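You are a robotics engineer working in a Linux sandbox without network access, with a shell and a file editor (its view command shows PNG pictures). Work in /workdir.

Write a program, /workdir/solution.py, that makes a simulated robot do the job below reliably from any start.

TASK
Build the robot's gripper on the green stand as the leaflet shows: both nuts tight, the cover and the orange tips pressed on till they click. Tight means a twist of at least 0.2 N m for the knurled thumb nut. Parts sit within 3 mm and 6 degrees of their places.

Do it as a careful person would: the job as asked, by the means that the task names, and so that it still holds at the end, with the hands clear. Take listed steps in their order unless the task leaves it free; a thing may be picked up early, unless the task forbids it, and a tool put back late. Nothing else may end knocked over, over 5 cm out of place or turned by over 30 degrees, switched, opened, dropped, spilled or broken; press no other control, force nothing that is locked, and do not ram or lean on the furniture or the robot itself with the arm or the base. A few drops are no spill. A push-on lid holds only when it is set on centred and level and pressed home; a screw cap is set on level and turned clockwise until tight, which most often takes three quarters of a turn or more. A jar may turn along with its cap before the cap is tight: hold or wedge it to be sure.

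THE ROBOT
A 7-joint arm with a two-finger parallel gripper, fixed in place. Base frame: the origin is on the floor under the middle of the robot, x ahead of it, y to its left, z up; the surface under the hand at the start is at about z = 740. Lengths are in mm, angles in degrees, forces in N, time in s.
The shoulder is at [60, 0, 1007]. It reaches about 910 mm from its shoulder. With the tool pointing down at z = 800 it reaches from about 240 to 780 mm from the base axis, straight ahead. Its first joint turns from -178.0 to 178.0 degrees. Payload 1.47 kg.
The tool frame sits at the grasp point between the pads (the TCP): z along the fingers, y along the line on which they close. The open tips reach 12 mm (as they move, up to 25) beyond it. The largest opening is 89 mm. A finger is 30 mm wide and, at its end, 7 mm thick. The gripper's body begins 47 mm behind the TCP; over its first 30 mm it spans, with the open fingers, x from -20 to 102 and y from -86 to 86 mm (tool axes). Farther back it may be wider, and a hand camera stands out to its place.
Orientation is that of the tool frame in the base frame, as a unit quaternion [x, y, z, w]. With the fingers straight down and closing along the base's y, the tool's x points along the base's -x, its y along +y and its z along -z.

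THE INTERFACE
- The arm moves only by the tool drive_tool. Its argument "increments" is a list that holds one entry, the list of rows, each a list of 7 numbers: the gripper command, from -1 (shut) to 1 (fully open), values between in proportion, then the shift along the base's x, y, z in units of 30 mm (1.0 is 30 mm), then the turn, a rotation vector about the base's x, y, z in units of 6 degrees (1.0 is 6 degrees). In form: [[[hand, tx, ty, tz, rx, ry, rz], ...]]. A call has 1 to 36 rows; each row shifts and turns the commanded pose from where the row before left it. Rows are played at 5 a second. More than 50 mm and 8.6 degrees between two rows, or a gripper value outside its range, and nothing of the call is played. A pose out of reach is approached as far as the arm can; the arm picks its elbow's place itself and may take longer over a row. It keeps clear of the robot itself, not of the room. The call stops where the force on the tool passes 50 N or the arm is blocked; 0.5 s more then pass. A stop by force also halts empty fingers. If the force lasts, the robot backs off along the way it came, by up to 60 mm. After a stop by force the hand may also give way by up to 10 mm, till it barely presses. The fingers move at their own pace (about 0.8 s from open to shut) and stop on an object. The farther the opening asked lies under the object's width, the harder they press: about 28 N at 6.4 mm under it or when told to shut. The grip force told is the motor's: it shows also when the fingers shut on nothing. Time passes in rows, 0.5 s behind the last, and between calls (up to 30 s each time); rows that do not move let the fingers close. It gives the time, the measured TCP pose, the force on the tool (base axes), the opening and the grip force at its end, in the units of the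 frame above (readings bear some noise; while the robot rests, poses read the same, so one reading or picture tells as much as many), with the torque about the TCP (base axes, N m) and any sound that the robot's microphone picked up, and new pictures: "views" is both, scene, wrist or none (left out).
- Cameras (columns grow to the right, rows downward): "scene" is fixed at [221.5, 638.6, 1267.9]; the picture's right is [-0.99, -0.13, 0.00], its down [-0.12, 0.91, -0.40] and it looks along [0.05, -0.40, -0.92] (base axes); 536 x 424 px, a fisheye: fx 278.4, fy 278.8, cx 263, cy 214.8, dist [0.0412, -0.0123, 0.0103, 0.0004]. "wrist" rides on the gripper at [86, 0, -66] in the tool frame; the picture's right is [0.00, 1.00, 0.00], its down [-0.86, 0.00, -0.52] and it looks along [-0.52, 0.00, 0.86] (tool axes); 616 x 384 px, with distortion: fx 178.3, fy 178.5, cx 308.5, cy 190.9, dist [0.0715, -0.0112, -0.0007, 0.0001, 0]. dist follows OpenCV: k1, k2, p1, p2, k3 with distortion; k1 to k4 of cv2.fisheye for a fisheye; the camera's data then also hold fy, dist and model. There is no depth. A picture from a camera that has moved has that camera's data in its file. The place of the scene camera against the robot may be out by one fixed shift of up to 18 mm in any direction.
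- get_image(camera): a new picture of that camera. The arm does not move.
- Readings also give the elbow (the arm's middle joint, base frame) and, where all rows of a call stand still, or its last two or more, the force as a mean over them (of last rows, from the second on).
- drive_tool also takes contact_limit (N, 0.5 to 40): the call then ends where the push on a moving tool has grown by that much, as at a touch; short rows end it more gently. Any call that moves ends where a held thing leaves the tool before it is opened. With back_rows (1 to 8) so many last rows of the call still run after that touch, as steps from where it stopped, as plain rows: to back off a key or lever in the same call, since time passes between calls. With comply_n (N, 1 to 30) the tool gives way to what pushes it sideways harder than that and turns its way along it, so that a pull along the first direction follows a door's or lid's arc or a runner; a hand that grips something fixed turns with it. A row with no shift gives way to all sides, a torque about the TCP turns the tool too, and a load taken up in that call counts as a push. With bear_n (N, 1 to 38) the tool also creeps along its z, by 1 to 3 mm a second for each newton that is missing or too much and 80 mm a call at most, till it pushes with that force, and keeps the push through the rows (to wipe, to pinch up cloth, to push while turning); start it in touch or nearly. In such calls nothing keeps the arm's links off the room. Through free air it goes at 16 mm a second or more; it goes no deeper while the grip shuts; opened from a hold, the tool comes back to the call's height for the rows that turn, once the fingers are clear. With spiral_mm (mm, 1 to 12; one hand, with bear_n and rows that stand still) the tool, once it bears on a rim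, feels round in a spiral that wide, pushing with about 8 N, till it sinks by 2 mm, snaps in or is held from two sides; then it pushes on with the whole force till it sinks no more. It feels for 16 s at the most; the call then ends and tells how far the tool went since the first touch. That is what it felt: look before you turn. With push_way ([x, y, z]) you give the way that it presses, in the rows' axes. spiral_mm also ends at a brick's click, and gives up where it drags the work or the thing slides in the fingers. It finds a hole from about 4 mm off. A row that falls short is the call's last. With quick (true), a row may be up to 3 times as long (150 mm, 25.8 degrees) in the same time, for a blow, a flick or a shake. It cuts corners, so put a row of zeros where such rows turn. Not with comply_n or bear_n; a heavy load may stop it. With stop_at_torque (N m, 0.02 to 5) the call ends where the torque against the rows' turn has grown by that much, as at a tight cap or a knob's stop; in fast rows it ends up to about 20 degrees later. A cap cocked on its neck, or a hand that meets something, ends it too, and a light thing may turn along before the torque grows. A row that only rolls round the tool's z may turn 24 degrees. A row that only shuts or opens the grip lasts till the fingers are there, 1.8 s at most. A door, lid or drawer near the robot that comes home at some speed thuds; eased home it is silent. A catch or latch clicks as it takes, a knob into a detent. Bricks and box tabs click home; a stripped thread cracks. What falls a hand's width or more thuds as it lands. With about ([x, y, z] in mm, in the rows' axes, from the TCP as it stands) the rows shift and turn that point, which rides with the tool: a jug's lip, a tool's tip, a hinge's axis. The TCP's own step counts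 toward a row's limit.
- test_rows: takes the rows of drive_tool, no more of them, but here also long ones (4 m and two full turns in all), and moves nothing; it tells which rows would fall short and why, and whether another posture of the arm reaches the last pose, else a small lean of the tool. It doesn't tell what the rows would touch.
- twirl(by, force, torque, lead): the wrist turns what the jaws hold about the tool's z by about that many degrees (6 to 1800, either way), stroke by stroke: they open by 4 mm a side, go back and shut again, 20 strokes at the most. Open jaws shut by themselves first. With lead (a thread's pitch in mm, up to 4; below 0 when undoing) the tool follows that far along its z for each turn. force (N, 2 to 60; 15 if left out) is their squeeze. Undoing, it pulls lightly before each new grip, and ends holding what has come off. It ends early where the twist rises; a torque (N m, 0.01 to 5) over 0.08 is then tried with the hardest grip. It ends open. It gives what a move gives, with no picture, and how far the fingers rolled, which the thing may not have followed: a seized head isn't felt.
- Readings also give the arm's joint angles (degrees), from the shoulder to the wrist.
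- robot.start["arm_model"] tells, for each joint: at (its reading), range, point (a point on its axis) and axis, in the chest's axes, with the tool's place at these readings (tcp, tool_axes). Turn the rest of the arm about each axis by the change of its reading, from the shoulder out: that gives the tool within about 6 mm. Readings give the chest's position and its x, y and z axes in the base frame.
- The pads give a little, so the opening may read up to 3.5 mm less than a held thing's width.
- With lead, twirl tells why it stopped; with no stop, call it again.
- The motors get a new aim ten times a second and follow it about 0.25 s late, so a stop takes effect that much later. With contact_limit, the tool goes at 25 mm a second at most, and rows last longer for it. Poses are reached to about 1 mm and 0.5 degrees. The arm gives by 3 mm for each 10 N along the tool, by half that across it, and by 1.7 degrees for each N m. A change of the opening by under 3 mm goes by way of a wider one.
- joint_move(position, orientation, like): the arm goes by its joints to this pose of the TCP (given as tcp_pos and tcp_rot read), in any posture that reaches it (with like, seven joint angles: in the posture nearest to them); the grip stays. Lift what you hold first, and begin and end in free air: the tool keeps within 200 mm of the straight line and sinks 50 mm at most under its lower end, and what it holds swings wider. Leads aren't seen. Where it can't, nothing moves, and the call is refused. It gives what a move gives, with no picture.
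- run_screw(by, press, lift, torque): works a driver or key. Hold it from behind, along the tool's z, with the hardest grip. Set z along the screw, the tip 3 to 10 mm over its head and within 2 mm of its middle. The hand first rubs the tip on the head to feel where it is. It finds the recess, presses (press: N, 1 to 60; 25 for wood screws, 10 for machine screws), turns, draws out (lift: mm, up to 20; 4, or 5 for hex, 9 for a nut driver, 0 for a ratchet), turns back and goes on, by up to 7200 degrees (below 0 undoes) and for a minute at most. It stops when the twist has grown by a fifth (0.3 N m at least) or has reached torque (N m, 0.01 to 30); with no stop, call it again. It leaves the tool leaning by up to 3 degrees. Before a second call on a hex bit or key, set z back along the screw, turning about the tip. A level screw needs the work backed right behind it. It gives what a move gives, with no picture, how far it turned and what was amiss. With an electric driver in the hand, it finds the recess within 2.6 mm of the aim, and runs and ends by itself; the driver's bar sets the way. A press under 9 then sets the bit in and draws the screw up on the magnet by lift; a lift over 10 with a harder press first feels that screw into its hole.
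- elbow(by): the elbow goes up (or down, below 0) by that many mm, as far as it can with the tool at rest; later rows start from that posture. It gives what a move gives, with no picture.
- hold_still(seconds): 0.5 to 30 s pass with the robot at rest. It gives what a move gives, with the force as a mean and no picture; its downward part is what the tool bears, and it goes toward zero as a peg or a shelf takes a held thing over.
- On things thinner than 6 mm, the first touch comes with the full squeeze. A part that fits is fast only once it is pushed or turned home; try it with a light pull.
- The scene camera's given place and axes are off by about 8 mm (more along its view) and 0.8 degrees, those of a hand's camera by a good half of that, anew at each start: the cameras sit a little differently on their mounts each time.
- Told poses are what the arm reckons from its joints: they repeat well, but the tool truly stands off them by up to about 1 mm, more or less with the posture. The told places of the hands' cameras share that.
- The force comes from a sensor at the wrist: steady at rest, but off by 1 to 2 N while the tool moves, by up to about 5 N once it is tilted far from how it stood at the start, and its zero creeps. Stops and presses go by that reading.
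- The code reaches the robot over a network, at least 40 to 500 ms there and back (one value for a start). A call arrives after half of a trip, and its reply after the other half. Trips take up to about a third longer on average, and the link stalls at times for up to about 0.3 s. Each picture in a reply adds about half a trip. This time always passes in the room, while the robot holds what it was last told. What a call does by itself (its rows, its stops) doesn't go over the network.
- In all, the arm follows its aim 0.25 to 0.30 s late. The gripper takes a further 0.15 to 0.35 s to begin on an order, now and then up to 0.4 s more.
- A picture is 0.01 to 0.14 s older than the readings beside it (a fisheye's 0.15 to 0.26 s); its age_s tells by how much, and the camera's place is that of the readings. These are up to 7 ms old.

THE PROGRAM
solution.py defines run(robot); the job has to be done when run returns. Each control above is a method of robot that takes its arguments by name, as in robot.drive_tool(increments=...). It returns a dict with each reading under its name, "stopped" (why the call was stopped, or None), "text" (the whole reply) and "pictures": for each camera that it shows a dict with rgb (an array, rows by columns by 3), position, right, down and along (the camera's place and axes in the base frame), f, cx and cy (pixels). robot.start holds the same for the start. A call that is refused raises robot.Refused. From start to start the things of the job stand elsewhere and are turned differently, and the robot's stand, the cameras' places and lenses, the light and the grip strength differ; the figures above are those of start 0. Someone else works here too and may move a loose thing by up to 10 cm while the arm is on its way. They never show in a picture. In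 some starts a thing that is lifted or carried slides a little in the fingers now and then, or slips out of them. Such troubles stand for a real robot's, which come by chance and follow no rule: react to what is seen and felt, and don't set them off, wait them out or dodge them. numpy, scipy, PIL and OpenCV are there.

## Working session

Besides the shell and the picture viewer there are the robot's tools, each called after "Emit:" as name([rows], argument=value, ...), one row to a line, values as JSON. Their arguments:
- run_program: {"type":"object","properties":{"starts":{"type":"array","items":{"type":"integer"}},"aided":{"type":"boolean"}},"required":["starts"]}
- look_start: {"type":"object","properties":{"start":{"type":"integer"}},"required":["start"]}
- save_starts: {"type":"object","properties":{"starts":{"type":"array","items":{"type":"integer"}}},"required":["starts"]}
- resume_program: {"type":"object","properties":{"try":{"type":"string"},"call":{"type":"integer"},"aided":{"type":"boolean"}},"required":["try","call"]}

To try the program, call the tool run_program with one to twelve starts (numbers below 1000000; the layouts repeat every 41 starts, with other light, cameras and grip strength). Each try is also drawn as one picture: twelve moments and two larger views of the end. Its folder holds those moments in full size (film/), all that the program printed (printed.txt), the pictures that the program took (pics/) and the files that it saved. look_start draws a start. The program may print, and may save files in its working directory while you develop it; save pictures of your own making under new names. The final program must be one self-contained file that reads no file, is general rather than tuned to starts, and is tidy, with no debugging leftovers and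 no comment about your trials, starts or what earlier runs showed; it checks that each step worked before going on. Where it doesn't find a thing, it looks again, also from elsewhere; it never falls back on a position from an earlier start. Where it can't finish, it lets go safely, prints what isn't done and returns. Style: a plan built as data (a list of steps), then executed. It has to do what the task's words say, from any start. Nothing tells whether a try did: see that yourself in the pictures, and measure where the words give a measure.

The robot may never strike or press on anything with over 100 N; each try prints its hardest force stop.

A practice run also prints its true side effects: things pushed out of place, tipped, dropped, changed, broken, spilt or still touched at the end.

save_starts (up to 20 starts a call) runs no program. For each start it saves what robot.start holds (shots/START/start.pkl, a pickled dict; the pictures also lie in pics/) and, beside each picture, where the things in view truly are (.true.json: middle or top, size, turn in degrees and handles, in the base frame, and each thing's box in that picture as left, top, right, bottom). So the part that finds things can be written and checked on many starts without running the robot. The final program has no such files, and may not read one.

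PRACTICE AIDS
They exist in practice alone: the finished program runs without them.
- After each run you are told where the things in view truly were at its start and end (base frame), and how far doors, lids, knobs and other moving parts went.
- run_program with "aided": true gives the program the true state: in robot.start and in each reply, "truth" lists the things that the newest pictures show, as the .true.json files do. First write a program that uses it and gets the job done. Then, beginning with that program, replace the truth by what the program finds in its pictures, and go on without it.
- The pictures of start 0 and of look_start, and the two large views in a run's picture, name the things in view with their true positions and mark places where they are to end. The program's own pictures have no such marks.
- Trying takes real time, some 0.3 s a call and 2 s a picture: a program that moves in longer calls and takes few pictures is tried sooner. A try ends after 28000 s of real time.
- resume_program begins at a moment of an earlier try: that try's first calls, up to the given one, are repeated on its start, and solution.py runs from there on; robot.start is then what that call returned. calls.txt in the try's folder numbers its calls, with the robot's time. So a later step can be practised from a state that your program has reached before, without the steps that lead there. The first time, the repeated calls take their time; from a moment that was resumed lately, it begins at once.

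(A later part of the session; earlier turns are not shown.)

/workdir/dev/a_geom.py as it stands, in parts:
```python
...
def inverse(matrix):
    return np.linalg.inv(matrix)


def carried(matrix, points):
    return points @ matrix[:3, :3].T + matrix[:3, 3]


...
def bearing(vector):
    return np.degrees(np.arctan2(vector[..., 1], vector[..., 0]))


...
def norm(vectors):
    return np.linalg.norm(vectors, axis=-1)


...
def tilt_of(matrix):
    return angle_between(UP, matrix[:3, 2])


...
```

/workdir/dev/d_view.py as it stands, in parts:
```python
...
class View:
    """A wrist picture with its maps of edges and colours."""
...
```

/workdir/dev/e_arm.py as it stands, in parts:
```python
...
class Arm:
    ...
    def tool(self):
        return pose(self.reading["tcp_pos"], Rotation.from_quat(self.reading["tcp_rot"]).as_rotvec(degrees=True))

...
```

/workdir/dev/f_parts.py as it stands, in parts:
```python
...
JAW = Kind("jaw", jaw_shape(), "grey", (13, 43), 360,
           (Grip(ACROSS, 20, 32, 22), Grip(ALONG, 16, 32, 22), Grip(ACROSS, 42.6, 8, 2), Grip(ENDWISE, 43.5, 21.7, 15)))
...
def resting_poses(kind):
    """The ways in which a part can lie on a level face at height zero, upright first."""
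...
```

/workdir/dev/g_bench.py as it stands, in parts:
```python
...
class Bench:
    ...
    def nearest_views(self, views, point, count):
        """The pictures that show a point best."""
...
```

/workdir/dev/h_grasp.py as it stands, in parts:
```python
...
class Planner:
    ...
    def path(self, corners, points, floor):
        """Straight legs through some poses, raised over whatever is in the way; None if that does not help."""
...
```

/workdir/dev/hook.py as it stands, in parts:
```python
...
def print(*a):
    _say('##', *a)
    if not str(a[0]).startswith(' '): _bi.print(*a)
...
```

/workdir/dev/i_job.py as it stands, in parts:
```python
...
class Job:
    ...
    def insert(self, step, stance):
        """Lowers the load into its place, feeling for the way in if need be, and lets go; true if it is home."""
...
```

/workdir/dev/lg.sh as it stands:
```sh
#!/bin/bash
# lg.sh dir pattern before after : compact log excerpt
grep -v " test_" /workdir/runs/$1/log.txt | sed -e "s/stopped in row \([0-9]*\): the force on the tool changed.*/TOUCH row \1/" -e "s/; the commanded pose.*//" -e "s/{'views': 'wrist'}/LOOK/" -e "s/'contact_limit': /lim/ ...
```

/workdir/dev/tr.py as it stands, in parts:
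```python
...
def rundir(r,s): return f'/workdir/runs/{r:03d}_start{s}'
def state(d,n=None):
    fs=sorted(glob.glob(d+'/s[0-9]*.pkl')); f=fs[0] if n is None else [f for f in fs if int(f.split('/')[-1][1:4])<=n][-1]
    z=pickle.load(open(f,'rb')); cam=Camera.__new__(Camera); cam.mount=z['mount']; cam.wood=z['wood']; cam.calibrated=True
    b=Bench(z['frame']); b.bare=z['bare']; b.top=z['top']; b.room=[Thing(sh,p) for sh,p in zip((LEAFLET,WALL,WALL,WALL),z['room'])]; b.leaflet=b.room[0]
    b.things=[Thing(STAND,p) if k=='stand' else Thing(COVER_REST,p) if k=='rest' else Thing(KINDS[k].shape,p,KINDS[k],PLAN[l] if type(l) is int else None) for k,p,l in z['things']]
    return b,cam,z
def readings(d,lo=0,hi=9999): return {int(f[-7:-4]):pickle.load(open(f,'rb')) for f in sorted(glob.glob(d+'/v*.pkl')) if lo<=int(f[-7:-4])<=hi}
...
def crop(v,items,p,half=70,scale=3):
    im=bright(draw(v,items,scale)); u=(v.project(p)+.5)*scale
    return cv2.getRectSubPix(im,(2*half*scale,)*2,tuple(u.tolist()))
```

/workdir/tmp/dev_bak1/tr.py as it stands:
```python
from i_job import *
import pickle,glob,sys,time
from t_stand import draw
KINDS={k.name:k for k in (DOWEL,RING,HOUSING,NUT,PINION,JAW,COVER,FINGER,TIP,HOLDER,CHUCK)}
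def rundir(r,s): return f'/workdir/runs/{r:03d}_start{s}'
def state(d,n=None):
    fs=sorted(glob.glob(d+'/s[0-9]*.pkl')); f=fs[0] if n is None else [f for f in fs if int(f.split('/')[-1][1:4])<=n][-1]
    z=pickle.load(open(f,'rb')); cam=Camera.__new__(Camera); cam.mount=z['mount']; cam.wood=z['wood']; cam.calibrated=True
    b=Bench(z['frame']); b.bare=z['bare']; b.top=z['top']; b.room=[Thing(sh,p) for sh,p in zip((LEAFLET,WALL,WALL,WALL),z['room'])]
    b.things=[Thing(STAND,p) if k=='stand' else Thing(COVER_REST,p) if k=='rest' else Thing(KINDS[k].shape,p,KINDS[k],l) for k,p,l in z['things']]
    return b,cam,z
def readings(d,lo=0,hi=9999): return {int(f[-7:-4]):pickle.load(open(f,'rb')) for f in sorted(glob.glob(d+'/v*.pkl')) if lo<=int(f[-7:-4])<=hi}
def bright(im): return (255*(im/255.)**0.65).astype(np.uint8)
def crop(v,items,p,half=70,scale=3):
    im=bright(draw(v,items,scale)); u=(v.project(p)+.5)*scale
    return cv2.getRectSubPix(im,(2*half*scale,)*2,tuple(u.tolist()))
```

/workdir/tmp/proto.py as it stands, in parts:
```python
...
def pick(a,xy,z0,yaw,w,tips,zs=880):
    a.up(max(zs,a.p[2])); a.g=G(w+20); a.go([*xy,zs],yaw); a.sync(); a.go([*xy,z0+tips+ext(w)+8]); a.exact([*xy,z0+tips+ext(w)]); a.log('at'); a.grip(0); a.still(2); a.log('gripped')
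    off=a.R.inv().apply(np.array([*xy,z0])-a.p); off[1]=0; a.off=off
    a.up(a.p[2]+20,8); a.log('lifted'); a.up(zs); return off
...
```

```bash
cd /workdir; W=210 dev/lg.sh 022_start155 "lean 37/73|lean 11/70" 0 14 2; W=210 dev/lg.sh 022_start155 "lean 36/59" 0 18 1; ls runs/022_start155 | tr '\n' ' ' | cut -c1-1500
```

```text
## grasp jaw [-157.0, -163.9, 16.7] y45 t111 direct False lean 37/73 to t0 w16 h9.5 p1.9 q3.8
438 1112.2 27  [-186.9, -162.8, 101.2] y134.8 t37.5 F [0.5, -0.1, 0.3] w 29.7 j31,-16,10 
439 1113.2 2 LOOK [-186.7, -162.8, 101.3] y134.7 t37.5 F [0.4, -0.2, 0.3] w 29.7 j31,-16,10 
## relocate jaw 0.6 [-0.6, -0.9, 0.0] TRUTH d[-0.1, 0.5, 0.3] yaw-0.1 tilt112
441 1117.3 14 {lim4.0} [-186.8, -160.4, 52.7] y134.4 t37.0 F [0.2, 0.4, 0.4] w 29.7 j30,-17,11 TOUCH row 12
## lose jaw [-156.0, -165.0, 17.0]
## Setback: the fingers met something on the way to the jaw.
442 1119.0 5  [-186.1, -161.4, 100.8] y134.4 t37.0 F [0.2, -0.1, 0.0] w 29.7 j31,-15,10 
444 1125.0 26  [-174.8, -162.5, 103.6] y-99.8 t0.4 F [0.4, 0.2, 0.0] w 7.3 j69,-20,-114 
445 1126.1 2 LOOK [-174.9, -162.5, 103.6] y-99.8 t0.4 F [0.2, 0.2, 0.1] w 7.3 j69,-20,-114 
446 1127.3 elbow  {'by': 300} [-174.7, -162.6, 103.6] y-99.8 t0.4 F [-0.1, 0.2, 0.2] w 7.3 j59,-13,-119 out of reach, approached as far as the arm can: row 1
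448 1131.5 17  [-174.5, -139.9, 88.4] y177.0 t16.4 F [0.9, 0.2, -0.1] w 7.3 j49,-8,-41 
449 1132.6 2 LOOK [-174.8, -140.1, 88.4] y177.1 t16.5 F [0.5, 0.2, 0.1] w 7.3 j49,-8,-41 
450 1133.6 elbow  {'by': 300} [-174.8, -140.1, 88.4] y177.1 t16.5 F [0.5, 0.3, 0.1] w 7.3 j49,-8,-41 out of reach, approached as far as the arm can: row 1
451 1134.7 2  [-174.7, -139.6, 100.9] y177.1 t16.5 F [0.3, 0.1, 0.0] w 7.3 j52,-1,-47 
--
## grasp jaw [-156.9, -163.9, 16.7] y45 t111 direct False lean 11/70 to t29 w16 h3.5 p0.6 q3.6
460 1158.4 elbow  {'by': 300} [-153.9, -147.2, 103.6] y-2.4 t0.0 F [0.3, 0.1, 0.0] w 7.3 j39,-6,134 out of reach, approached as far as the arm can: row 1
462 1164.7 24  [-183.5, -163.9, 99.4] y134.4 t11.4 F [0.3, 0.1, 0.4] w 30.0 j53,-20,13 
463 1165.8 2 LOOK [-183.4, -164.0, 99.4] y134.3 t11.4 F [0.3, 0.3, 0.4] w 30.0 j53,-20,13 
## relocate jaw 0.66 [-0.3, -0.5, 0.0] TRUTH d[0.1, -0.1, 0.3] yaw-0.3 tilt112
465 1169.4 14 {lim4.0} [-183.1, -164.5, 61.4] y134.3 t11.5 F [0.2, 0.5, 0.6] w 30.0 j51,-26,16 TOUCH row 10
## lose jaw [-157.0, -164.0, 17.0]
## Setback: the fingers met something on the way to the jaw.
466 1170.7 elbow  {'by': 300} [-183.5, -164.8, 61.4] y134.3 t11.4 F [0.3, 0.4, 0.5] w 30.0 j25,-11,5 out of reach, approached as far as the arm can: row 1
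467 1172.2 4  [-183.5, -165.6, 99.4] y134.3 t11.4 F [0.2, 0.2, 0.0] w 30.0 j26,-8,4 
469 1178.0 22  [-174.9, -161.7, 103.8] y-99.2 t0.3 F [0.3, 0.2, -0.1] w 7.9 j42,-7,-124 
470 1179.1 2 LOOK [-175.0, -161.6, 103.8] y-99.2 t0.3 F [0.2, 0.1, 0.0] w 7.9 j42,-7,-124 
471 1180.2 elbow  {'by': 300} [-174.9, -161.7, 103.8] y-99.2 t0.3 F [0.1, 0.1, 0.0] w 7.9 j42,-7,-124 out of reach, approached as far as the arm can: row 1
473 1184.4 17  [-174.5, -138.8, 86.9] y176.9 t16.2 F [0.6, 0.0, 0.0] w 7.9 j36,-2,-46 
474 1185.5 2 LOOK [-174.4, -138.6, 87.1] y177.0 t16.3 F [0.4, 0.2, 0.1] w 7.9 j36,-2,-46 
## grasp jaw [-53.7, -115.7, 7.9] y44 t111 direct False lean 36/59 to t29 w42 h24.0 p2.0 q3.0
575 1459.6 31  [-53.1, -140.1, 106.1] y150.7 t36.5 F [0.7, 0.0, -0.1] w 56.8 j23,-45,7 
576 1460.7 2 LOOK [-53.0, -140.1, 106.2] y150.6 t36.4 F [0.6, 0.3, 0.1] w 56.8 j23,-45,7 
## relocate jaw 0.67 [0.1, -0.2, 0.0] TRUTH d[1.0, 0.3, 0.1] yaw-0.8 tilt112
580 1466.9 14 {lim4.0} [-52.3, -141.2, 40.4] y151.6 t36.4 F [0.9, 0.3, 0.1] w 56.8 j17,-54,16 
581 1468.0 2 LOOK [-52.3, -141.1, 40.7] y151.6 t36.4 F [0.7, 0.3, 0.0] w 56.8 j17,-54,16 
## relocate jaw 0.61 [1.9, -0.3, 0.0] TRUTH d[0.4, -0.1, 0.1] yaw-0.6 tilt112
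583 1471.2 1  [-51.2, -139.1, 41.4] y152.5 t36.9 F [0.1, 0.5, 4.1] w 48.5 j17,-55,16 
584 1472.3 2  [-51.2, -139.1, 41.4] y152.5 t36.9 F [0.1, 0.4, 4.1] w 48.5 j17,-55,16 
585 1474.4 1  [-51.5, -138.9, 42.7] y152.4 t37.4 F [0.7, 0.1, 0.2] w 56.8 j17,-56,17 
## lose jaw [-52.0, -115.0, 8.0]
## Setback: the jaw is not between the fingers as it should be.
586 1476.3 6  [-50.1, -140.5, 107.9] y152.6 t36.5 F [0.8, 0.1, 0.0] w 56.8 j19,-45,5 
588 1481.1 20  [-68.9, -108.3, 104.2] y-114.8 t0.4 F [0.7, 0.1, 0.1] w 7.3 j15,-1,-129 
589 1482.2 2 LOOK [-68.9, -108.3, 104.3] y-114.8 t0.3 F [0.8, 0.1, 0.1] w 7.3 j15,-1,-128 
591 1486.4 17  [-62.3, -88.4, 89.3] y161.1 t14.7 F [0.6, 0.2, 0.2] w 7.3 j14,3,-50 
592 1487.5 2 LOOK [-62.4, -88.5, 89.5] y161.2 t14.8 F [0.6, 0.2, 0.2] w 7.3 j14,3,-50 
595 1492.5 16  [-67.3, -89.2, 89.6] y65.3 t14.9 F [0.6, 0.1, 0.1] w 7.3 j16,-7,53 
596 1493.5 2 LOOK [-67.1, -89.3, 89.7] y65.5 t14.8 F [0.5, 0.1, 0.2] w 7.3 j16,-7,53 
calls.txt film film.png log.txt pics printed.txt s047.pkl s067.pkl s086.pkl s091.pkl s108.pkl s124.pkl s128.pkl s146.pkl s160.pkl s166.pkl s179.pkl s184.pkl s198.pkl s210.pkl s223.pkl s229.pkl s248.pkl s263.pkl s277.pkl s292.pkl s304.pkl s319.pkl s325.pkl s340.pkl s352.pkl s365.pkl s372.pkl s375.pkl s389.pkl s401.pkl s416.pkl s421.pkl s436.pkl s441.pkl s459.pkl s465.pkl s483.pkl s499.pkl s503.pkl s520.pkl s525.pkl s541.pkl s557.pkl s573.pkl s585.pkl s600.pkl s613.pkl s628.pkl s639.pkl s654.pkl s667.pkl s698.pkl s713.pkl s731.pkl s746.pkl s751.pkl s766.pkl s781.pkl s799.pkl s810.pkl s826.pkl s832.pkl solution.py v003.pkl v007.pkl v009.pkl v011.pkl v013.pkl v015.pkl v017.pkl v020.pkl v023.pkl v026.pkl v029.pkl v032.pkl v035.pkl v038.pkl v041.pkl v044.pkl v047.pkl v050.pkl v052.pkl v059.pkl v067.pkl v070.pkl v073.pkl v080.pkl v086.pkl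 v089.pkl v096.pkl v099.pkl v103.pkl v108.pkl v113.pkl v115.pkl v124.pkl v134.pkl v137.pkl v141.pkl v146.pkl v150.pkl v153.pkl v160.pkl v166.pkl v169.pkl v172.pkl v179.pkl v184.pkl v187.pkl v191.pkl v198.pkl v210.pkl v213.pkl v216.pkl v223.pkl v234.pkl v240.pkl v244.pkl v248.pkl v252.pkl v256.pkl v263.pkl v277.pkl v281.pkl v284.pkl v295.pkl v298.pkl v301.pkl v304.pkl v307.pkl v311.pkl v319.pkl v325.pkl v329.pkl v332.pkl v343.pkl v346.pkl v349.pkl v352.pkl v355.pkl v358.pkl v365.pkl v372.pkl v375.pkl v378.pkl v381.pkl v392.pkl v395.pkl v398.pkl v401.pkl v405.pkl v408.pkl v416.pkl v425.pkl v428.pkl v432.pkl v436.pkl v439.pkl v445.pkl v449.pkl v454.pkl
```

```bash
cd /workdir/dev; cat > /tmp/t1.py <<'E'
import sys; sys.path.insert(0,'/workdir/dev')
from tr import *
d=rundir(22,155); ims=[]
for n,sn in ((439,436),(463,459),(576,573),(581,573)):
    b,cam,z=state(d,sn+0); r=readings(d,n,n)[n]; v=View(r,cam)
    b2,_,_=state(d,n+5)
    t=[t for t in r['truth'] if 'jaw' in t['name']]; t=min(t,key=lambda t:norm(np.array(t['centre'])-v.tool[:3,3])); print(t)
    c=np.array(t['centre'])
    ims.append(crop(v,[],c,55,4))
cv2.imwrite('../tmp/a.png',np.hstack(ims))
for r in resting_poses(JAW): print(round(tilt_of(r)), r[2,:3].round(2), carried(r,JAW.shape.middle).round(1))
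E
python /tmp/t1.py; cat t_lie.py
```

```text
{'name': 'toothed steel jaw', 'centre': [105.0, 425.0, 757.0], 'size': [62.0, 43.0, 44.0], 'yaw': -1.0, 'tilt': 112, 'foot_top_z': [729.0, 785.0]}
{'name': 'toothed steel jaw', 'centre': [105.0, 425.0, 757.0], 'size': [62.0, 43.0, 44.0], 'yaw': -1.0, 'tilt': 112, 'foot_top_z': [729.0, 785.0]}
{'name': 'toothed steel jaw', 'centre': [213.0, 386.0, 748.0], 'size': [62.0, 43.0, 44.0], 'yaw': -1.0, 'tilt': 112, 'foot_top_z': [706.0, 790.0]}
{'name': 'toothed steel jaw', 'centre': [214.0, 386.0, 748.0], 'size': [62.0, 43.0, 44.0], 'yaw': 0.0, 'tilt': 112, 'foot_top_z': [706.0, 790.0]}
0 [0. 0. 1.] [19.   0.  21.8]
111 [-0.6  -0.72 -0.36] [0.  0.  7.9]
98 [ 0.99  0.   -0.14] [ 0.   0.  29.5]
111 [-0.    0.93 -0.36] [ 0.   0.  16.7]
145 [-0.57  0.   -0.82] [ 0.   0.  10.6]
180 [-0.  0. -1.] [ 0.   0.  21.7]
111 [-0.   -0.93 -0.36] [ 0.   0.  16.7]
from t_plan import *
from collections import Counter
def trial(s,index,ri,rng,verbose=True):
    arm,b,pl=world(s); step=PLAN[index]; k=step.kind; rest=resting_poses(k)[ri]
    for st in PLAN[:index]:
        ts=[t for t in b.parts(st.kind) if not t.step]
        if ts: ts[0].pose=b.frame@st.place; ts[0].step=st
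    ps=[p for p in b.parts(k) if not p.step]
    if not ps: return None
    part=ps[0]; c=part.middle[:2].copy()
    for i in range(400):
        part.pose=level(*c+rng.normal(0,15+i/10,2),TABLE,rng.uniform(0,360))@rest
        pts=carried(part.pose,part_points(k))
        if b.clearance(pts,part)>0.3 and b.top[b.cell(pts)].all(): break
    o=[]; t0=time.time(); cl=b.clearance(pts,part)
    for it in range(5):
        g=pl.grasp(part,step,b.frame@step.place)
        if g is None: o.append('NONE'); break
        o.append('%s w%d h%.0f lean%d/%d'%('DIRECT' if g.direct else 'to%d'%tilt_of(g.put.where),g.hold.width,g.hold.cost,180-tilt_of(g.pick.where@g.hold.approach),180-tilt_of(g.put.where@g.hold.tool)))
        if g.direct: break
        w=g.put.where; part.pose=level(*w[:2,3],TABLE,bearing(w[:,0])) if tilt_of(w)<40 else w
    ok=bool(g and g.direct)
    if verbose or not ok: print(s,k.name,ri,'cl%.0f r%.0f'%(cl,arm.distance(np.array([*c,0]))),' > '.join(o[:3]),'%.0fs'%(time.time()-t0),flush=True)
    return ok,len(o),time.time()-t0
if __name__=='__main__':
    rng=np.random.default_rng(0); C={}
    for case in sys.argv[2:]:
        index,ri=map(int,case.split(':')); res=[trial(s,index,ri,rng,False) for s in range(0,40,int(sys.argv[1]))]; res=[r for r in res if r]
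        print('==',PLAN[index].kind.name,ri,sum(r[0] for r in res),'of',len(res),Counter(r[1] for r in res if r[0]),'max %.0fs'%max(r[2] for r in res),flush=True)
```

View /workdir/tmp/a.png

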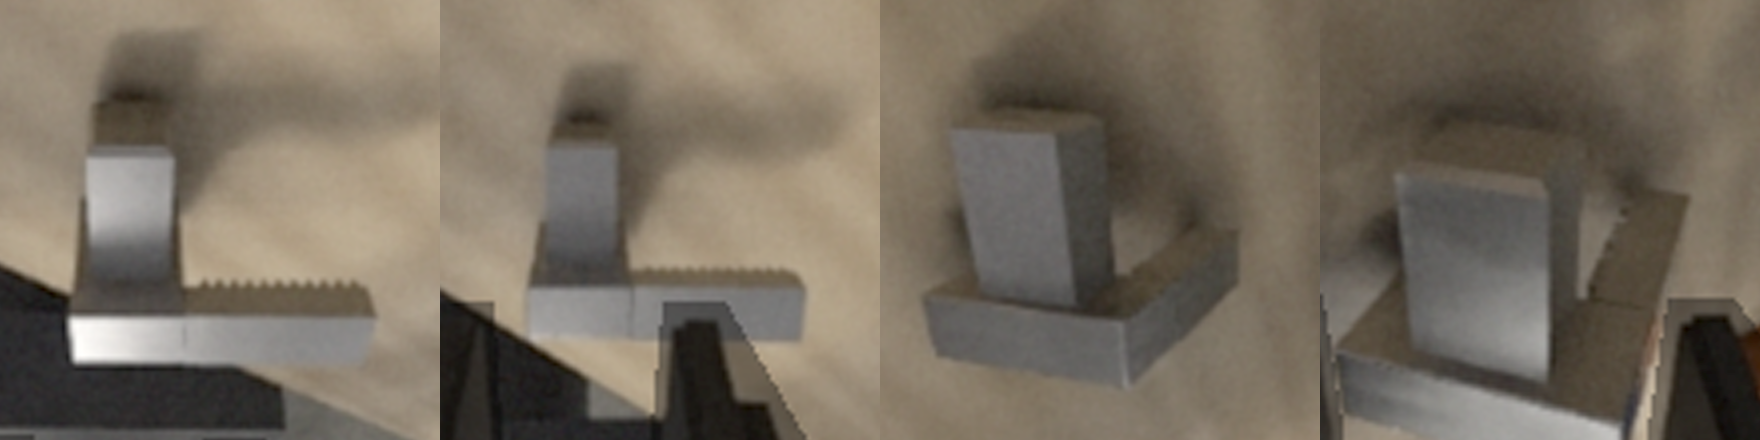

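```bash
cd /workdir; grep -E "^##" runs/022_start145/log.txt | grep -v "relocate\|## gap\|## hand\|## thing" | cut -c1-200 | tail -75
```

```text
## lose finger [-93.0, -119.0, 34.0]
## sight finger 0.47 [-100.0, -112.2, 31.0] y134 t0 TRUTH d[0.8, -0.4, 0.0] yaw1.2 tilt0
## grasp finger [-100.0, -112.2, 31.0] y134 t0 direct True lean 0/0 to t0 w30 h0.0 p0.1 q0.4
## placed finger TRUTH d[0.3, 0.6, -0.5] yaw0.0 tilt0
## drift finger left 0.1 TRUE -0.1 score 0.56
## drift jaw right -1.1 TRUE -0.7 score 0.43
## grasp finger [226.5, 1.6, 31.0] y-31 t0 direct True lean 0/0 to t0 w30 h0.0 p0.3 q0.4
## placed finger TRUTH d[-0.3, -0.1, -0.5] yaw0.0 tilt0
## drift finger left 0.1 TRUE -0.1 score 0.50
## drift finger right -0.1 TRUE -0.6 score 0.50
## FAKE POP
## touch cover [0.0, 0.0, 102.3] y-180.0 t0.0 1
## placed cover TRUTH d[0.4, -0.1, 0.0] yaw0.0 tilt0
## drift finger left 0.5 TRUE -0.1 score 0.48
## drift finger right -0.2 TRUE -0.6 score 0.49
## grasp orange tip [287.7, 106.4, 11.0] y159 t0 direct True lean 0/0 to t0 w30 h3.0 p0.9 q0.3
## FORCED DROP orange tip 7 18
## lose orange tip [122.0, 51.0, 239.0]
## Setback: the orange tip slipped out of the fingers.
## sight orange tip 0.55 [66.2, 72.9, 11.0] y-6 t180 TRUTH d[0.6, 0.5, 0.0] yaw2.1 tilt180
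## grasp orange tip [66.2, 72.9, 11.0] y-6 t180 None
## touch orange tip [66.2, 72.9, 46.3] y83.9 t0.0 1
## drag orange tip [43.0, -12.0, 0.0]
## lose orange tip [67.0, 73.0, 11.0]
## Setback: the orange tip lay where the hand could not grip it.
## sight orange tip 0.0 [-36.0, 0.0, 140.4] y-0 t0 TRUTH d[142.4, 65.0, -129.4] yaw-1.0 tilt180
## sight orange tip 0.54 [105.3, 64.9, 11.0] y-1 t180 TRUTH d[1.1, 0.1, 0.0] yaw0.1 tilt180
## grasp orange tip [105.3, 64.9, 11.0] y-1 t180 None
## touch orange tip [105.3, 64.9, 46.3] y88.9 t0.0 1
## drag orange tip [43.0, -12.0, 0.0]
## lose orange tip [105.0, 64.0, 11.0]
## Setback: the orange tip lay where the hand could not grip it.
## sight orange tip 0.56 [137.3, 63.6, 11.0] y-4 t180 TRUTH d[1.0, -0.7, 0.0] yaw-0.5 tilt180
## grasp orange tip [137.3, 63.6, 11.0] y-4 t180 None
## touch orange tip [137.3, 63.6, 46.3] y86.5 t0.0 1
## drag orange tip [43.0, -12.0, 0.0]
## lose orange tip [138.0, 63.0, 11.0]
## Setback: the orange tip lay where the hand could not grip it.
## sight orange tip 0.51 [178.7, 55.1, 11.0] y-3 t180 
## grasp orange tip [178.7, 55.1, 11.0] y-3 t180 direct False lean 69/21 to t90 w18 h28.5 p3.6 q1.1
## lose orange tip [156.0, -112.0, 14.0]
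## sight orange tip 0.52 [155.6, -111.1, 15.0] y165 t90 TRUTH d[1.1, 0.0, 0.0] yaw0.7 tilt90
## grasp orange tip [155.6, -111.1, 15.0] y165 t90 direct False lean 16/73 to t0 w18 h3.5 p0.8 q3.9
## lose orange tip [83.0, -124.0, 18.0]
## sight orange tip 0.6 [79.5, -122.5, 11.0] y-131 t180 TRUTH d[0.8, 0.1, 0.0] yaw-0.9 tilt180
## grasp orange tip [79.5, -122.5, 11.0] y-131 t180 direct False lean 68/21 to t90 w18 h13.5 p3.6 q1.1
## lose orange tip [157.0, -112.0, 15.0]
## sight orange tip 0.48 [155.4, -112.1, 15.0] y164 t90 TRUTH d[0.6, 0.3, 0.0] yaw0.6 tilt90
## grasp orange tip [155.4, -112.1, 15.0] y164 t90 direct False lean 16/73 to t0 w18 h11.5 p0.8 q3.9
## lose orange tip [84.0, -124.0, 18.0]
## sight orange tip 0.58 [82.9, -124.5, 11.0] y-134 t180 TRUTH d[1.0, -0.0, 0.0] yaw-1.0 tilt180
## grasp orange tip [82.9, -124.5, 11.0] y-134 t180 direct False lean 68/21 to t90 w18 h21.5 p3.6 q1.1
## lose orange tip [157.0, -112.0, 15.0]
## sight orange tip 0.52 [155.7, -112.4, 15.0] y165 t90 TRUTH d[1.0, -0.1, 0.0] yaw0.4 tilt90
## grasp orange tip [155.7, -112.4, 15.0] y165 t90 direct False lean 16/73 to t0 w18 h19.5 p0.8 q3.9
## lose orange tip [84.0, -123.0, 19.0]
## sight orange tip 0.61 [84.0, -121.7, 11.0] y-126 t180 TRUTH d[0.6, -0.7, 0.0] yaw0.1 tilt180
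## grasp orange tip [84.0, -121.7, 11.0] y-126 t180 direct False lean 68/21 to t90 w18 h29.5 p3.6 q1.1
## lose orange tip [155.0, -112.0, 15.0]
## sight orange tip 0.54 [154.7, -112.2, 15.0] y165 t90 TRUTH d[0.6, -0.2, 0.0] yaw0.4 tilt90
## grasp orange tip [154.7, -112.2, 15.0] y165 t90 direct False lean 16/73 to t0 w18 h27.5 p0.8 q3.9
## lose orange tip [84.0, -123.0, 17.0]
## sight orange tip 0.59 [84.3, -124.2, 11.0] y-135 t180 TRUTH d[1.0, -0.3, 0.0] yaw-1.0 tilt180
## grasp orange tip [84.3, -124.2, 11.0] y-135 t180 direct False lean 68/21 to t90 w18 h37.5 p3.6 q1.1
## lose orange tip [156.0, -112.0, 15.0]
## sight orange tip 0.52 [155.6, -113.2, 15.0] y163 t90 TRUTH d[0.4, -0.0, 0.0] yaw1.6 tilt90
## grasp orange tip [155.6, -113.2, 15.0] y163 t90 direct False lean 16/73 to t0 w18 h35.5 p0.8 q3.9
## lose orange tip [84.0, -124.0, 17.0]
## sight orange tip 0.56 [84.5, -123.5, 11.0] y-134 t180 
## grasp orange tip [84.5, -123.5, 11.0] y-134 t180 direct False lean 68/21 to t90 w18 h45.5 p3.6 q1.1
## lose orange tip [156.0, -112.0, 15.0]
## sight orange tip 0.51 [155.1, -112.1, 15.0] y-15 t90 TRUTH d[0.2, -0.4, 0.0] yaw1.0 tilt90
## grasp orange tip [155.1, -112.1, 15.0] y-15 t90 direct False lean 24/36 to t29 w18 h42.5 p1.2 q1.8
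## lose orange tip [154.0, -117.0, 17.0]
## Stopped: the orange tip could not be fitted. Not done: orange tip, orange tip.
```

```bash
cd /workdir; grep -E "^##" runs/022_start148/log.txt | grep -v "## gap\|## hand\|## thing" | cut -c1-170 | tail -110
```

```text
## grasp finger [-41.7, 0.0, 112.5] y0 t0 direct True lean 34/34 to t0 w30 h5.0 p4.6 q11.8
## relocate finger 0.44 [2.3, -0.9, 0.0] TRUTH d[3.3, -1.2, -0.5] yaw2.0 tilt0
## grasp finger [-39.4, 1.0, 112.5] y-2 t0 direct True lean 34/34 to t0 w30 h5.0 p9.1 q11.8
## relocate finger 0.37 [0.3, 0.2, 0.0] TRUTH d[3.3, -1.6, -0.5] yaw-1.4 tilt0
## relocate finger 0.44 [1.7, -1.6, 0.0] TRUTH d[0.9, -1.7, -0.5] yaw-3.0 tilt0
## drift finger left 3.6 TRUE 3.5 score 0.32
## drift finger right -0.5 TRUE -1.4 score 0.64
## grasp finger [-32.4, 0.0, 112.5] y0 t0 None
## lose finger [-32.0, 0.0, 113.0]
## Setback: the finger lay where the hand could not grip it.
## drift finger left 3.1 TRUE 3.5 score 0.33
## drift finger right -0.5 TRUE -1.4 score 0.66
## grasp finger [-32.9, -0.0, 112.5] y0 t0 None
## lose finger [-33.0, -0.0, 113.0]
## Setback: the finger lay where the hand could not grip it.
## drift finger left 3.4 TRUE 3.5 score 0.33
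## drift finger right -0.4 TRUE -1.4 score 0.65
## grasp finger [-32.6, -0.0, 112.5] y0 t0 None
## lose finger [-33.0, -0.0, 113.0]
## Setback: the finger lay where the hand could not grip it.
## touch orange tip [-30.0, -0.0, 175.7] y90.0 t0.0 1
## relocate orange tip 0.67 [0.5, 0.4, 0.0] TRUTH d[0.3, -0.9, -0.4] yaw-0.0 tilt0
## placed orange tip TRUTH d[3.8, -0.2, -0.4] yaw1.0 tilt0
## drift orange tip left 4.1 TRUE 3.1 score 0.60
## drift finger right -0.4 TRUE -1.4 score 0.65
## grasp orange tip [-25.9, 0.0, 140.4] y0 t0 direct True lean 0/0 to t0 w30 h3.0 p0.3 q0.3
## relocate orange tip 0.58 [1.0, 0.8, 0.0] TRUTH d[-0.5, -1.5, -0.4] yaw-1.1 tilt0
## relocate orange tip 0.58 [-0.0, 0.2, 0.0] TRUTH d[-0.3, -1.6, -0.4] yaw-0.3 tilt0
## drift orange tip left 0.1 TRUE -0.4 score 0.58
## drift finger right -0.4 TRUE -1.4 score 0.63
## grasp orange tip [-344.3, -114.9, 15.0] y-104 t90 direct False lean 0/0 to t90 w22 h6.0 p1.0 q0.4
## relocate orange tip 0.66 [-1.3, -0.3, 0.0] TRUTH d[0.6, -0.3, 0.0] yaw0.1 tilt90
## relocate orange tip 0.6 [-0.4, -0.1, 0.0] TRUTH d[0.9, 0.1, 0.0] yaw-0.3 tilt90
## lose orange tip [284.0, 136.0, 15.0]
## sight orange tip 0.57 [283.1, 135.9, 15.0] y165 t90 TRUTH d[0.4, -0.3, 0.0] yaw0.5 tilt90
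## grasp orange tip [283.1, 135.9, 15.0] y165 t90 direct False lean 17/17 to t90 w22 h7.0 p1.3 q1.3
## relocate orange tip 0.66 [0.3, -0.0, 0.0] TRUTH d[0.3, -0.6, 0.0] yaw-0.2 tilt90
## relocate orange tip 0.59 [0.0, -0.0, 0.0] TRUTH d[0.3, -0.6, 0.0] yaw-0.2 tilt90
## lose orange tip [285.0, 137.0, 15.0]
## sight orange tip 0.54 [284.1, 137.4, 15.0] y165 t90 TRUTH d[0.8, -0.5, 0.0] yaw-0.4 tilt90
## grasp orange tip [284.1, 137.4, 15.0] y165 t90 direct False lean 17/17 to t90 w22 h11.0 p1.3 q1.3
## relocate orange tip 0.7 [0.2, 0.2, 0.0] TRUTH d[0.9, -0.8, 0.0] yaw-0.6 tilt90
## relocate orange tip 0.56 [0.2, 0.0, 0.0] TRUTH d[0.7, -1.0, 0.0] yaw-0.4 tilt90
## lose orange tip [284.0, 136.0, 15.0]
## sight orange tip 0.52 [283.2, 136.7, 15.0] y165 t90 TRUTH d[1.0, -0.4, 0.0] yaw-0.0 tilt90
## grasp orange tip [283.2, 136.7, 15.0] y165 t90 direct False lean 17/17 to t90 w22 h15.0 p1.3 q1.3
## relocate orange tip 0.71 [0.4, 0.1, 0.0] TRUTH d[0.9, -0.8, 0.0] yaw-0.2 tilt90
## relocate orange tip 0.62 [0.1, -0.2, 0.0] TRUTH d[0.8, -0.8, 0.0] yaw-0.8 tilt90
## lose orange tip [284.0, 135.0, 15.0]
## sight orange tip 0.54 [283.4, 136.4, 15.0] y164 t90 TRUTH d[0.1, -0.9, 0.0] yaw1.0 tilt90
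## grasp orange tip [283.4, 136.4, 15.0] y164 t90 direct False lean 17/17 to t90 w22 h19.0 p1.3 q1.3
## relocate orange tip 0.69 [0.2, -0.1, 0.0] TRUTH d[0.0, -1.0, 0.0] yaw0.2 tilt90
## relocate orange tip 0.6 [0.0, 0.1, 0.0] TRUTH d[0.2, -1.1, 0.0] yaw-0.2 tilt90
## lose orange tip [285.0, 136.0, 15.0]
## sight orange tip 0.57 [284.3, 136.6, 15.0] y165 t90 TRUTH d[0.6, -1.1, 0.0] yaw-0.4 tilt90
## grasp orange tip [284.3, 136.6, 15.0] y165 t90 direct False lean 17/17 to t90 w22 h23.0 p1.3 q1.3
## relocate orange tip 0.66 [0.6, -0.1, 0.0] TRUTH d[0.3, -1.5, 0.0] yaw-1.3 tilt90
## relocate orange tip 0.58 [-0.7, 0.6, 0.0] TRUTH d[0.9, -1.4, 0.0] yaw0.0 tilt90
## lose orange tip [284.0, 136.0, 15.0]
## sight orange tip 0.54 [283.0, 137.6, 15.0] y164 t90 TRUTH d[0.5, -0.6, 0.0] yaw0.7 tilt90
## grasp orange tip [283.0, 137.6, 15.0] y164 t90 direct False lean 17/17 to t90 w22 h27.0 p1.3 q1.3
## relocate orange tip 0.66 [0.1, -0.2, 0.0] TRUTH d[0.4, -0.6, 0.0] yaw0.1 tilt90
## relocate orange tip 0.64 [-0.3, 0.1, 0.0] TRUTH d[0.8, -0.5, 0.0] yaw-0.6 tilt90
## lose orange tip [285.0, 136.0, 15.0]
## sight orange tip 0.55 [283.4, 136.8, 15.0] y164 t90 TRUTH d[0.8, -0.6, 0.0] yaw1.0 tilt90
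## grasp orange tip [283.4, 136.8, 15.0] y164 t90 direct False lean 17/17 to t90 w22 h31.0 p1.3 q1.3
## relocate orange tip 0.67 [0.5, -0.1, 0.0] TRUTH d[0.6, -1.0, 0.0] yaw-0.4 tilt90
## relocate orange tip 0.6 [-0.1, 0.0, 0.0] TRUTH d[0.7, -0.9, 0.0] yaw-0.7 tilt90
## lose orange tip [284.0, 137.0, 15.0]
## sight orange tip 0.55 [282.5, 137.2, 15.0] y164 t90 TRUTH d[0.2, -0.9, 0.0] yaw0.8 tilt90
## grasp orange tip [282.5, 137.2, 15.0] y164 t90 direct False lean 17/17 to t90 w22 h35.0 p1.3 q1.3
## relocate orange tip 0.68 [0.3, 0.3, 0.0] TRUTH d[0.4, -1.4, 0.0] yaw-0.2 tilt90
## relocate orange tip 0.59 [-0.2, -0.6, 0.0] TRUTH d[0.1, -0.8, 0.0] yaw-0.4 tilt90
## lose orange tip [284.0, 137.0, 15.0]
## sight orange tip 0.59 [283.8, 136.8, 15.0] y165 t90 TRUTH d[0.4, -0.5, 0.0] yaw-0.3 tilt90
## grasp orange tip [283.8, 136.8, 15.0] y165 t90 direct False lean 17/17 to t90 w22 h39.0 p1.3 q1.3
## relocate orange tip 0.7 [0.3, -0.0, 0.0] TRUTH d[0.1, -0.8, 0.0] yaw-0.5 tilt90
## relocate orange tip 0.59 [-0.3, 0.4, 0.0] TRUTH d[0.6, -0.8, 0.0] yaw-0.4 tilt90
## lose orange tip [284.0, 136.0, 15.0]
## sight orange tip 0.53 [283.3, 137.0, 15.0] y165 t90 TRUTH d[1.0, -0.7, 0.0] yaw0.2 tilt90
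## grasp orange tip [283.3, 137.0, 15.0] y165 t90 direct False lean 17/17 to t90 w22 h43.0 p1.3 q1.3
## relocate orange tip 0.68 [0.2, 0.1, 0.0] TRUTH d[1.1, -0.9, 0.0] yaw-0.9 tilt90
## relocate orange tip 0.63 [-0.3, 0.1, 0.0] TRUTH d[1.2, -0.8, 0.0] yaw0.1 tilt90
## lose orange tip [284.0, 137.0, 15.0]
## sight orange tip 0.51 [282.1, 136.9, 15.0] y165 t90 TRUTH d[0.7, -0.7, 0.0] yaw0.2 tilt90
## grasp orange tip [282.1, 136.9, 15.0] y165 t90 direct False lean 17/17 to t90 w22 h47.0 p1.3 q1.3
## relocate orange tip 0.7 [0.4, -0.3, 0.0] TRUTH d[0.5, -0.8, 0.0] yaw-1.4 tilt90
## relocate orange tip 0.56 [-0.2, 0.1, 0.0] TRUTH d[0.6, -0.7, 0.0] yaw-0.9 tilt90
## lose orange tip [284.0, 136.0, 15.0]
## sight orange tip 0.56 [283.5, 137.5, 15.0] y165 t90 TRUTH d[0.7, -1.2, 0.0] yaw0.2 tilt90
## grasp orange tip [283.5, 137.5, 15.0] y165 t90 direct False lean 17/17 to t90 w22 h51.0 p1.3 q1.3
## relocate orange tip 0.68 [0.3, 0.2, 0.0] TRUTH d[0.7, -1.6, 0.0] yaw-0.2 tilt90
## relocate orange tip 0.64 [-0.4, -0.1, 0.0] TRUTH d[0.9, -1.3, 0.0] yaw-0.5 tilt90
## lose orange tip [284.0, 136.0, 15.0]
## sight orange tip 0.56 [283.1, 136.7, 15.0] y164 t90 TRUTH d[0.4, -1.1, 0.0] yaw0.9 tilt90
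## grasp orange tip [283.1, 136.7, 15.0] y164 t90 direct False lean 17/17 to t90 w22 h55.0 p1.3 q1.3
## relocate orange tip 0.67 [0.5, 0.0, 0.0] TRUTH d[0.3, -1.6, 0.0] yaw-0.3 tilt90
## relocate orange tip 0.64 [-0.1, 0.0, 0.0] TRUTH d[0.4, -1.5, 0.0] yaw-0.4 tilt90
## lose orange tip [284.0, 137.0, 15.0]
## sight orange tip 0.54 [282.9, 137.3, 15.0] y165 t90 TRUTH d[0.6, -0.4, 0.0] yaw0.9 tilt90
## grasp orange tip [282.9, 137.3, 15.0] y165 t90 direct False lean 17/17 to t90 w22 h59.0 p1.3 q1.3
## relocate orange tip 0.7 [0.4, -0.2, 0.0] TRUTH d[0.2, -0.6, 0.0] yaw0.6 tilt90
## relocate orange tip 0.54 [-0.1, -0.0, 0.0] TRUTH d[0.4, -0.5, 0.0] yaw-0.3 tilt90
## lose orange tip [284.0, 136.0, 15.0]
## sight orange tip 0.52 [283.1, 136.8, 15.0] y164 t90 TRUTH d[0.4, -1.2, 0.0] yaw0.5 tilt90
## grasp orange tip [283.1, 136.8, 15.0] y164 t90 direct False lean 17/17 to t90 w22 h63.0 p1.3 q1.3
## relocate orange tip 0.7 [0.1, -0.2, 0.0] TRUTH d[0.2, -1.2, 0.0] yaw0.6 tilt90
## relocate orange tip 0.64 [0.1, 0.2, 0.0] TRUTH d[0.3, -1.4, 0.0] yaw-0.1 tilt90
## lose orange tip [285.0, 136.0, 15.0]
## Stopped: the orange tip could not be fitted. Not done: orange tip.
```

```bash
cd /workdir; grep -E "^##" runs/022_start148/log.txt | grep -v "## hand\|## thing" | cut -c1-170 | tail -185 | head -45; echo; grep -E "^##" runs/022_start150/log.txt | grep -v "## thing" | cut -c1-170 | tail -22
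```

```text
## gap -0.3 [-0.6, -0.0]
## gap -0.3 [-0.6, -0.0]
## relocate finger 0.67 [1.2, 0.2, 0.0] TRUTH d[0.7, -1.2, -0.5] yaw0.5 tilt0
## placed finger TRUTH d[-0.1, -0.2, -0.5] yaw0.0 tilt0
## drift finger left -0.3 TRUE -0.8 score 0.66
## drift jaw right 0.8 TRUE 0.7 score 0.46
## grasp finger [340.3, 12.7, 31.0] y-162 t0 direct True lean 0/0 to t0 w30 h0.0 p0.2 q0.4
## relocate finger 0.63 [-0.0, 0.0, 0.0] TRUTH d[0.5, -0.9, 0.0] yaw-0.6 tilt0
## relocate finger 0.63 [-0.1, -0.3, 0.0] TRUTH d[0.4, -0.6, 0.0] yaw-1.0 tilt0
## gap 32.7 [-0.4, 0.0]
## gap 15.7 [0.5, 0.5]
## gap 4.3 [-0.2, 0.4]
## gap 4.3 [-0.2, 0.4]
## gap 0.2 [-0.5, 0.6]
## gap 0.2 [-0.5, 0.6]
## relocate finger 0.67 [0.3, 1.1, 0.0] TRUTH d[-0.2, -0.5, -0.5] yaw0.2 tilt0
## placed finger TRUTH d[-0.7, 0.5, -0.5] yaw0.0 tilt0
## drift finger left -0.3 TRUE -0.8 score 0.65
## drift finger right -0.4 TRUE -1.4 score 0.63
## grasp orange tip [150.4, 71.7, 11.0] y46 t0 direct True lean 0/0 to t0 w30 h3.0 p0.2 q0.3
## relocate orange tip 0.65 [0.2, -0.2, 0.0] TRUTH d[0.6, -0.5, 0.0] yaw0.1 tilt0
## relocate orange tip 0.59 [0.4, -0.3, 0.0] TRUTH d[0.2, -0.6, 0.0] yaw-0.0 tilt0
## FORCED DROP orange tip 10 23
## lose orange tip [89.0, 48.0, 244.0]
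## Setback: the orange tip slipped out of the fingers.
## sight orange tip 0.58 [70.9, 135.6, 11.7] y-80 t175 TRUTH d[0.5, -1.5, -0.7] yaw0.4 tilt180
## grasp orange tip [70.9, 135.6, 11.7] y-80 t175 direct False lean 23/67 to t90 w18 h16.5 p4.9 q3.5
## relocate orange tip 0.55 [-1.2, 0.5, 0.0] TRUTH d[1.7, -1.0, -0.7] yaw-1.2 tilt180
## relocate orange tip 0.46 [-0.4, 0.2, 0.0] TRUTH d[2.1, -0.8, -0.7] yaw-2.6 tilt180
## gap 14.5 [-0.7, -0.2]
## lose orange tip [-344.0, -116.0, 16.0]
## sight orange tip 0.58 [-344.3, -114.9, 15.0] y-104 t90 TRUTH d[-0.1, -1.3, 0.0] yaw-0.7 tilt90
## grasp orange tip [261.7, 47.4, 11.0] y43 t0 direct True lean 0/0 to t0 w30 h3.0 p0.1 q0.3
## relocate orange tip 0.7 [0.2, 0.1, 0.0] TRUTH d[0.5, -1.2, 0.0] yaw0.4 tilt0
## relocate orange tip 0.6 [0.3, -0.3, 0.0] TRUTH d[-0.0, -1.2, 0.0] yaw0.1 tilt0
## gap 27.9 [0.1, 0.1]
## gap 11.8 [-0.5, 0.6]
## gap -0.1 [-0.3, 0.9]
## gap -0.1 [-0.3, 0.9]
## gap -0.1 [-0.3, 0.9]
## touch orange tip [-30.0, -0.0, 175.7] y90.0 t0.0 1
## relocate orange tip 0.63 [0.6, 1.0, 0.0] TRUTH d[1.1, -0.6, -0.4] yaw-0.2 tilt0
## placed orange tip TRUTH d[0.3, 0.5, -0.4] yaw0.0 tilt0
## drift orange tip left -0.1 TRUE -0.4 score 0.65
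## drift finger right -0.5 TRUE -1.4 score 0.65

## gap -0.1 [-0.2, -0.0]
## gap -0.1 [-0.2, -0.0]
## gap -0.1 [-0.2, -0.0]
## gap -0.1 [-0.2, -0.0]
## relocate jaw 0.67 [0.1, -0.4, 0.0] TRUTH d[-0.8, 0.7, 0.3] yaw0.6 tilt0
## placed jaw TRUTH d[-1.8, 0.7, 0.3] yaw0.1 tilt0
## drift jaw left 1.0 TRUE 0.7 score 0.61
## drift jaw right -1.3 TRUE -1.4 score 0.69
## grasp cover [220.3, -39.4, 16.0] y176 t0 direct True lean 0/0 to t0 w56 h0.0 p0.3 q0.3
## relocate cover 0.73 [0.8, -0.0, 0.0] TRUTH d[-0.6, 0.2, 0.0] yaw0.1 tilt0
## relocate cover 0.77 [-0.5, 0.1, 0.0] TRUTH d[-0.2, 0.5, 0.0] yaw-0.0 tilt0
## lose cover [-1.0, -0.0, 120.0]
## Setback: the cover slipped out of the fingers.
## sight cover 0.3 [40.3, 76.0, 72.0] y-80 t90 TRUTH d[-41.4, -91.6, 21.0] yaw79.6 tilt53
## sight cover 0.24 [-26.5, 70.8, 43.0] y0 t90 TRUTH d[25.4, -86.3, 50.0] yaw-0.2 tilt53
## sight cover 0.24 [12.1, 71.4, 43.0] y-170 t90 TRUTH d[-16.7, -86.2, 50.0] yaw-10.1 tilt51
## sight cover 0.24 [12.1, 71.4, 43.0] y-170 t90 TRUTH d[-16.7, -86.2, 50.0] yaw-10.1 tilt51
## sight cover 0.0 [0.0, 0.0, 74.0] y0 t0 TRUTH d[-4.6, -14.9, 19.0] yaw0.1 tilt51
## sight cover 0.19 [150.4, 71.9, 28.0] y174 t90 TRUTH d[-155.0, -86.8, 65.0] yaw6.1 tilt51
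## sight cover 0.18 [0.6, 0.4, 88.8] y-1 t0 TRUTH d[0.5, -59.1, -72.7] yaw1.0 tilt26
## sight cover 0.18 [0.6, 0.4, 88.8] y-1 t0 TRUTH d[0.5, -59.1, -72.7] yaw1.0 tilt26
## Stopped: a cover is not to be found. Not done: cover, finger, finger, orange tip, orange tip.
```

```bash
cd /workdir/dev; cat > /tmp/t1.py <<'E'
import sys; sys.path.insert(0,'/workdir/dev')
from tr import *
rows=[]
for s,key in ((148,'tip'),(150,'cover')):
    d=rundir(22,s); R=readings(d,0,9999); ns=sorted(R); b,cam,z=state(d,9999); ims=[]
    if s==148:
        c=carried(b.frame,np.array([283.,137,15])); pick=ns[-6:]
    else:
        c=np.array([398,493,756.]); pick=[n for n in ns if n>ns[-1]-130]
        vs={n:View(R[n],cam) for n in pick}; best=b.nearest_views(list(vs.values()),c,6); pick=[n for n in pick if any(vs[n] is v for v in best)]
        print([t for t in R[pick[0]]['truth'] if 'cover' in t['name']], carried(inverse(b.frame),c), bearing(b.frame[:,0]))
    for n in pick:
        v=View(R[n],cam); ims.append(cv2.resize(crop(v,[],c,30 if s==148 else 75,4),(300,300),interpolation=cv2.INTER_AREA))
    rows.append(np.hstack(ims)); print(pick)
cv2.imwrite('../tmp/a.png',np.vstack(rows))
E
python /tmp/t1.py
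```

```text
[970, 977, 985, 988, 992, 996]
[{'name': 'blue gripper cover', 'centre': [567.0, 352.0, 756.0], 'size': [114.0, 56.0, 8.0], 'yaw': -49.0, 'tilt': 0, 'foot_top_z': [752.0, 760.0]}, {'name': 'cover rest', 'centre': [567.0, 352.0, 746.0], 'size': [40.0, 70.0, 12.0], 'yaw': -49.0, 'tilt': 0, 'foot_top_z': [740.0, 752.0]}] [  1.07659059 -58.69865553  16.        ] -45.059105470318684
[312, 328, 333, 336, 349, 352]
```

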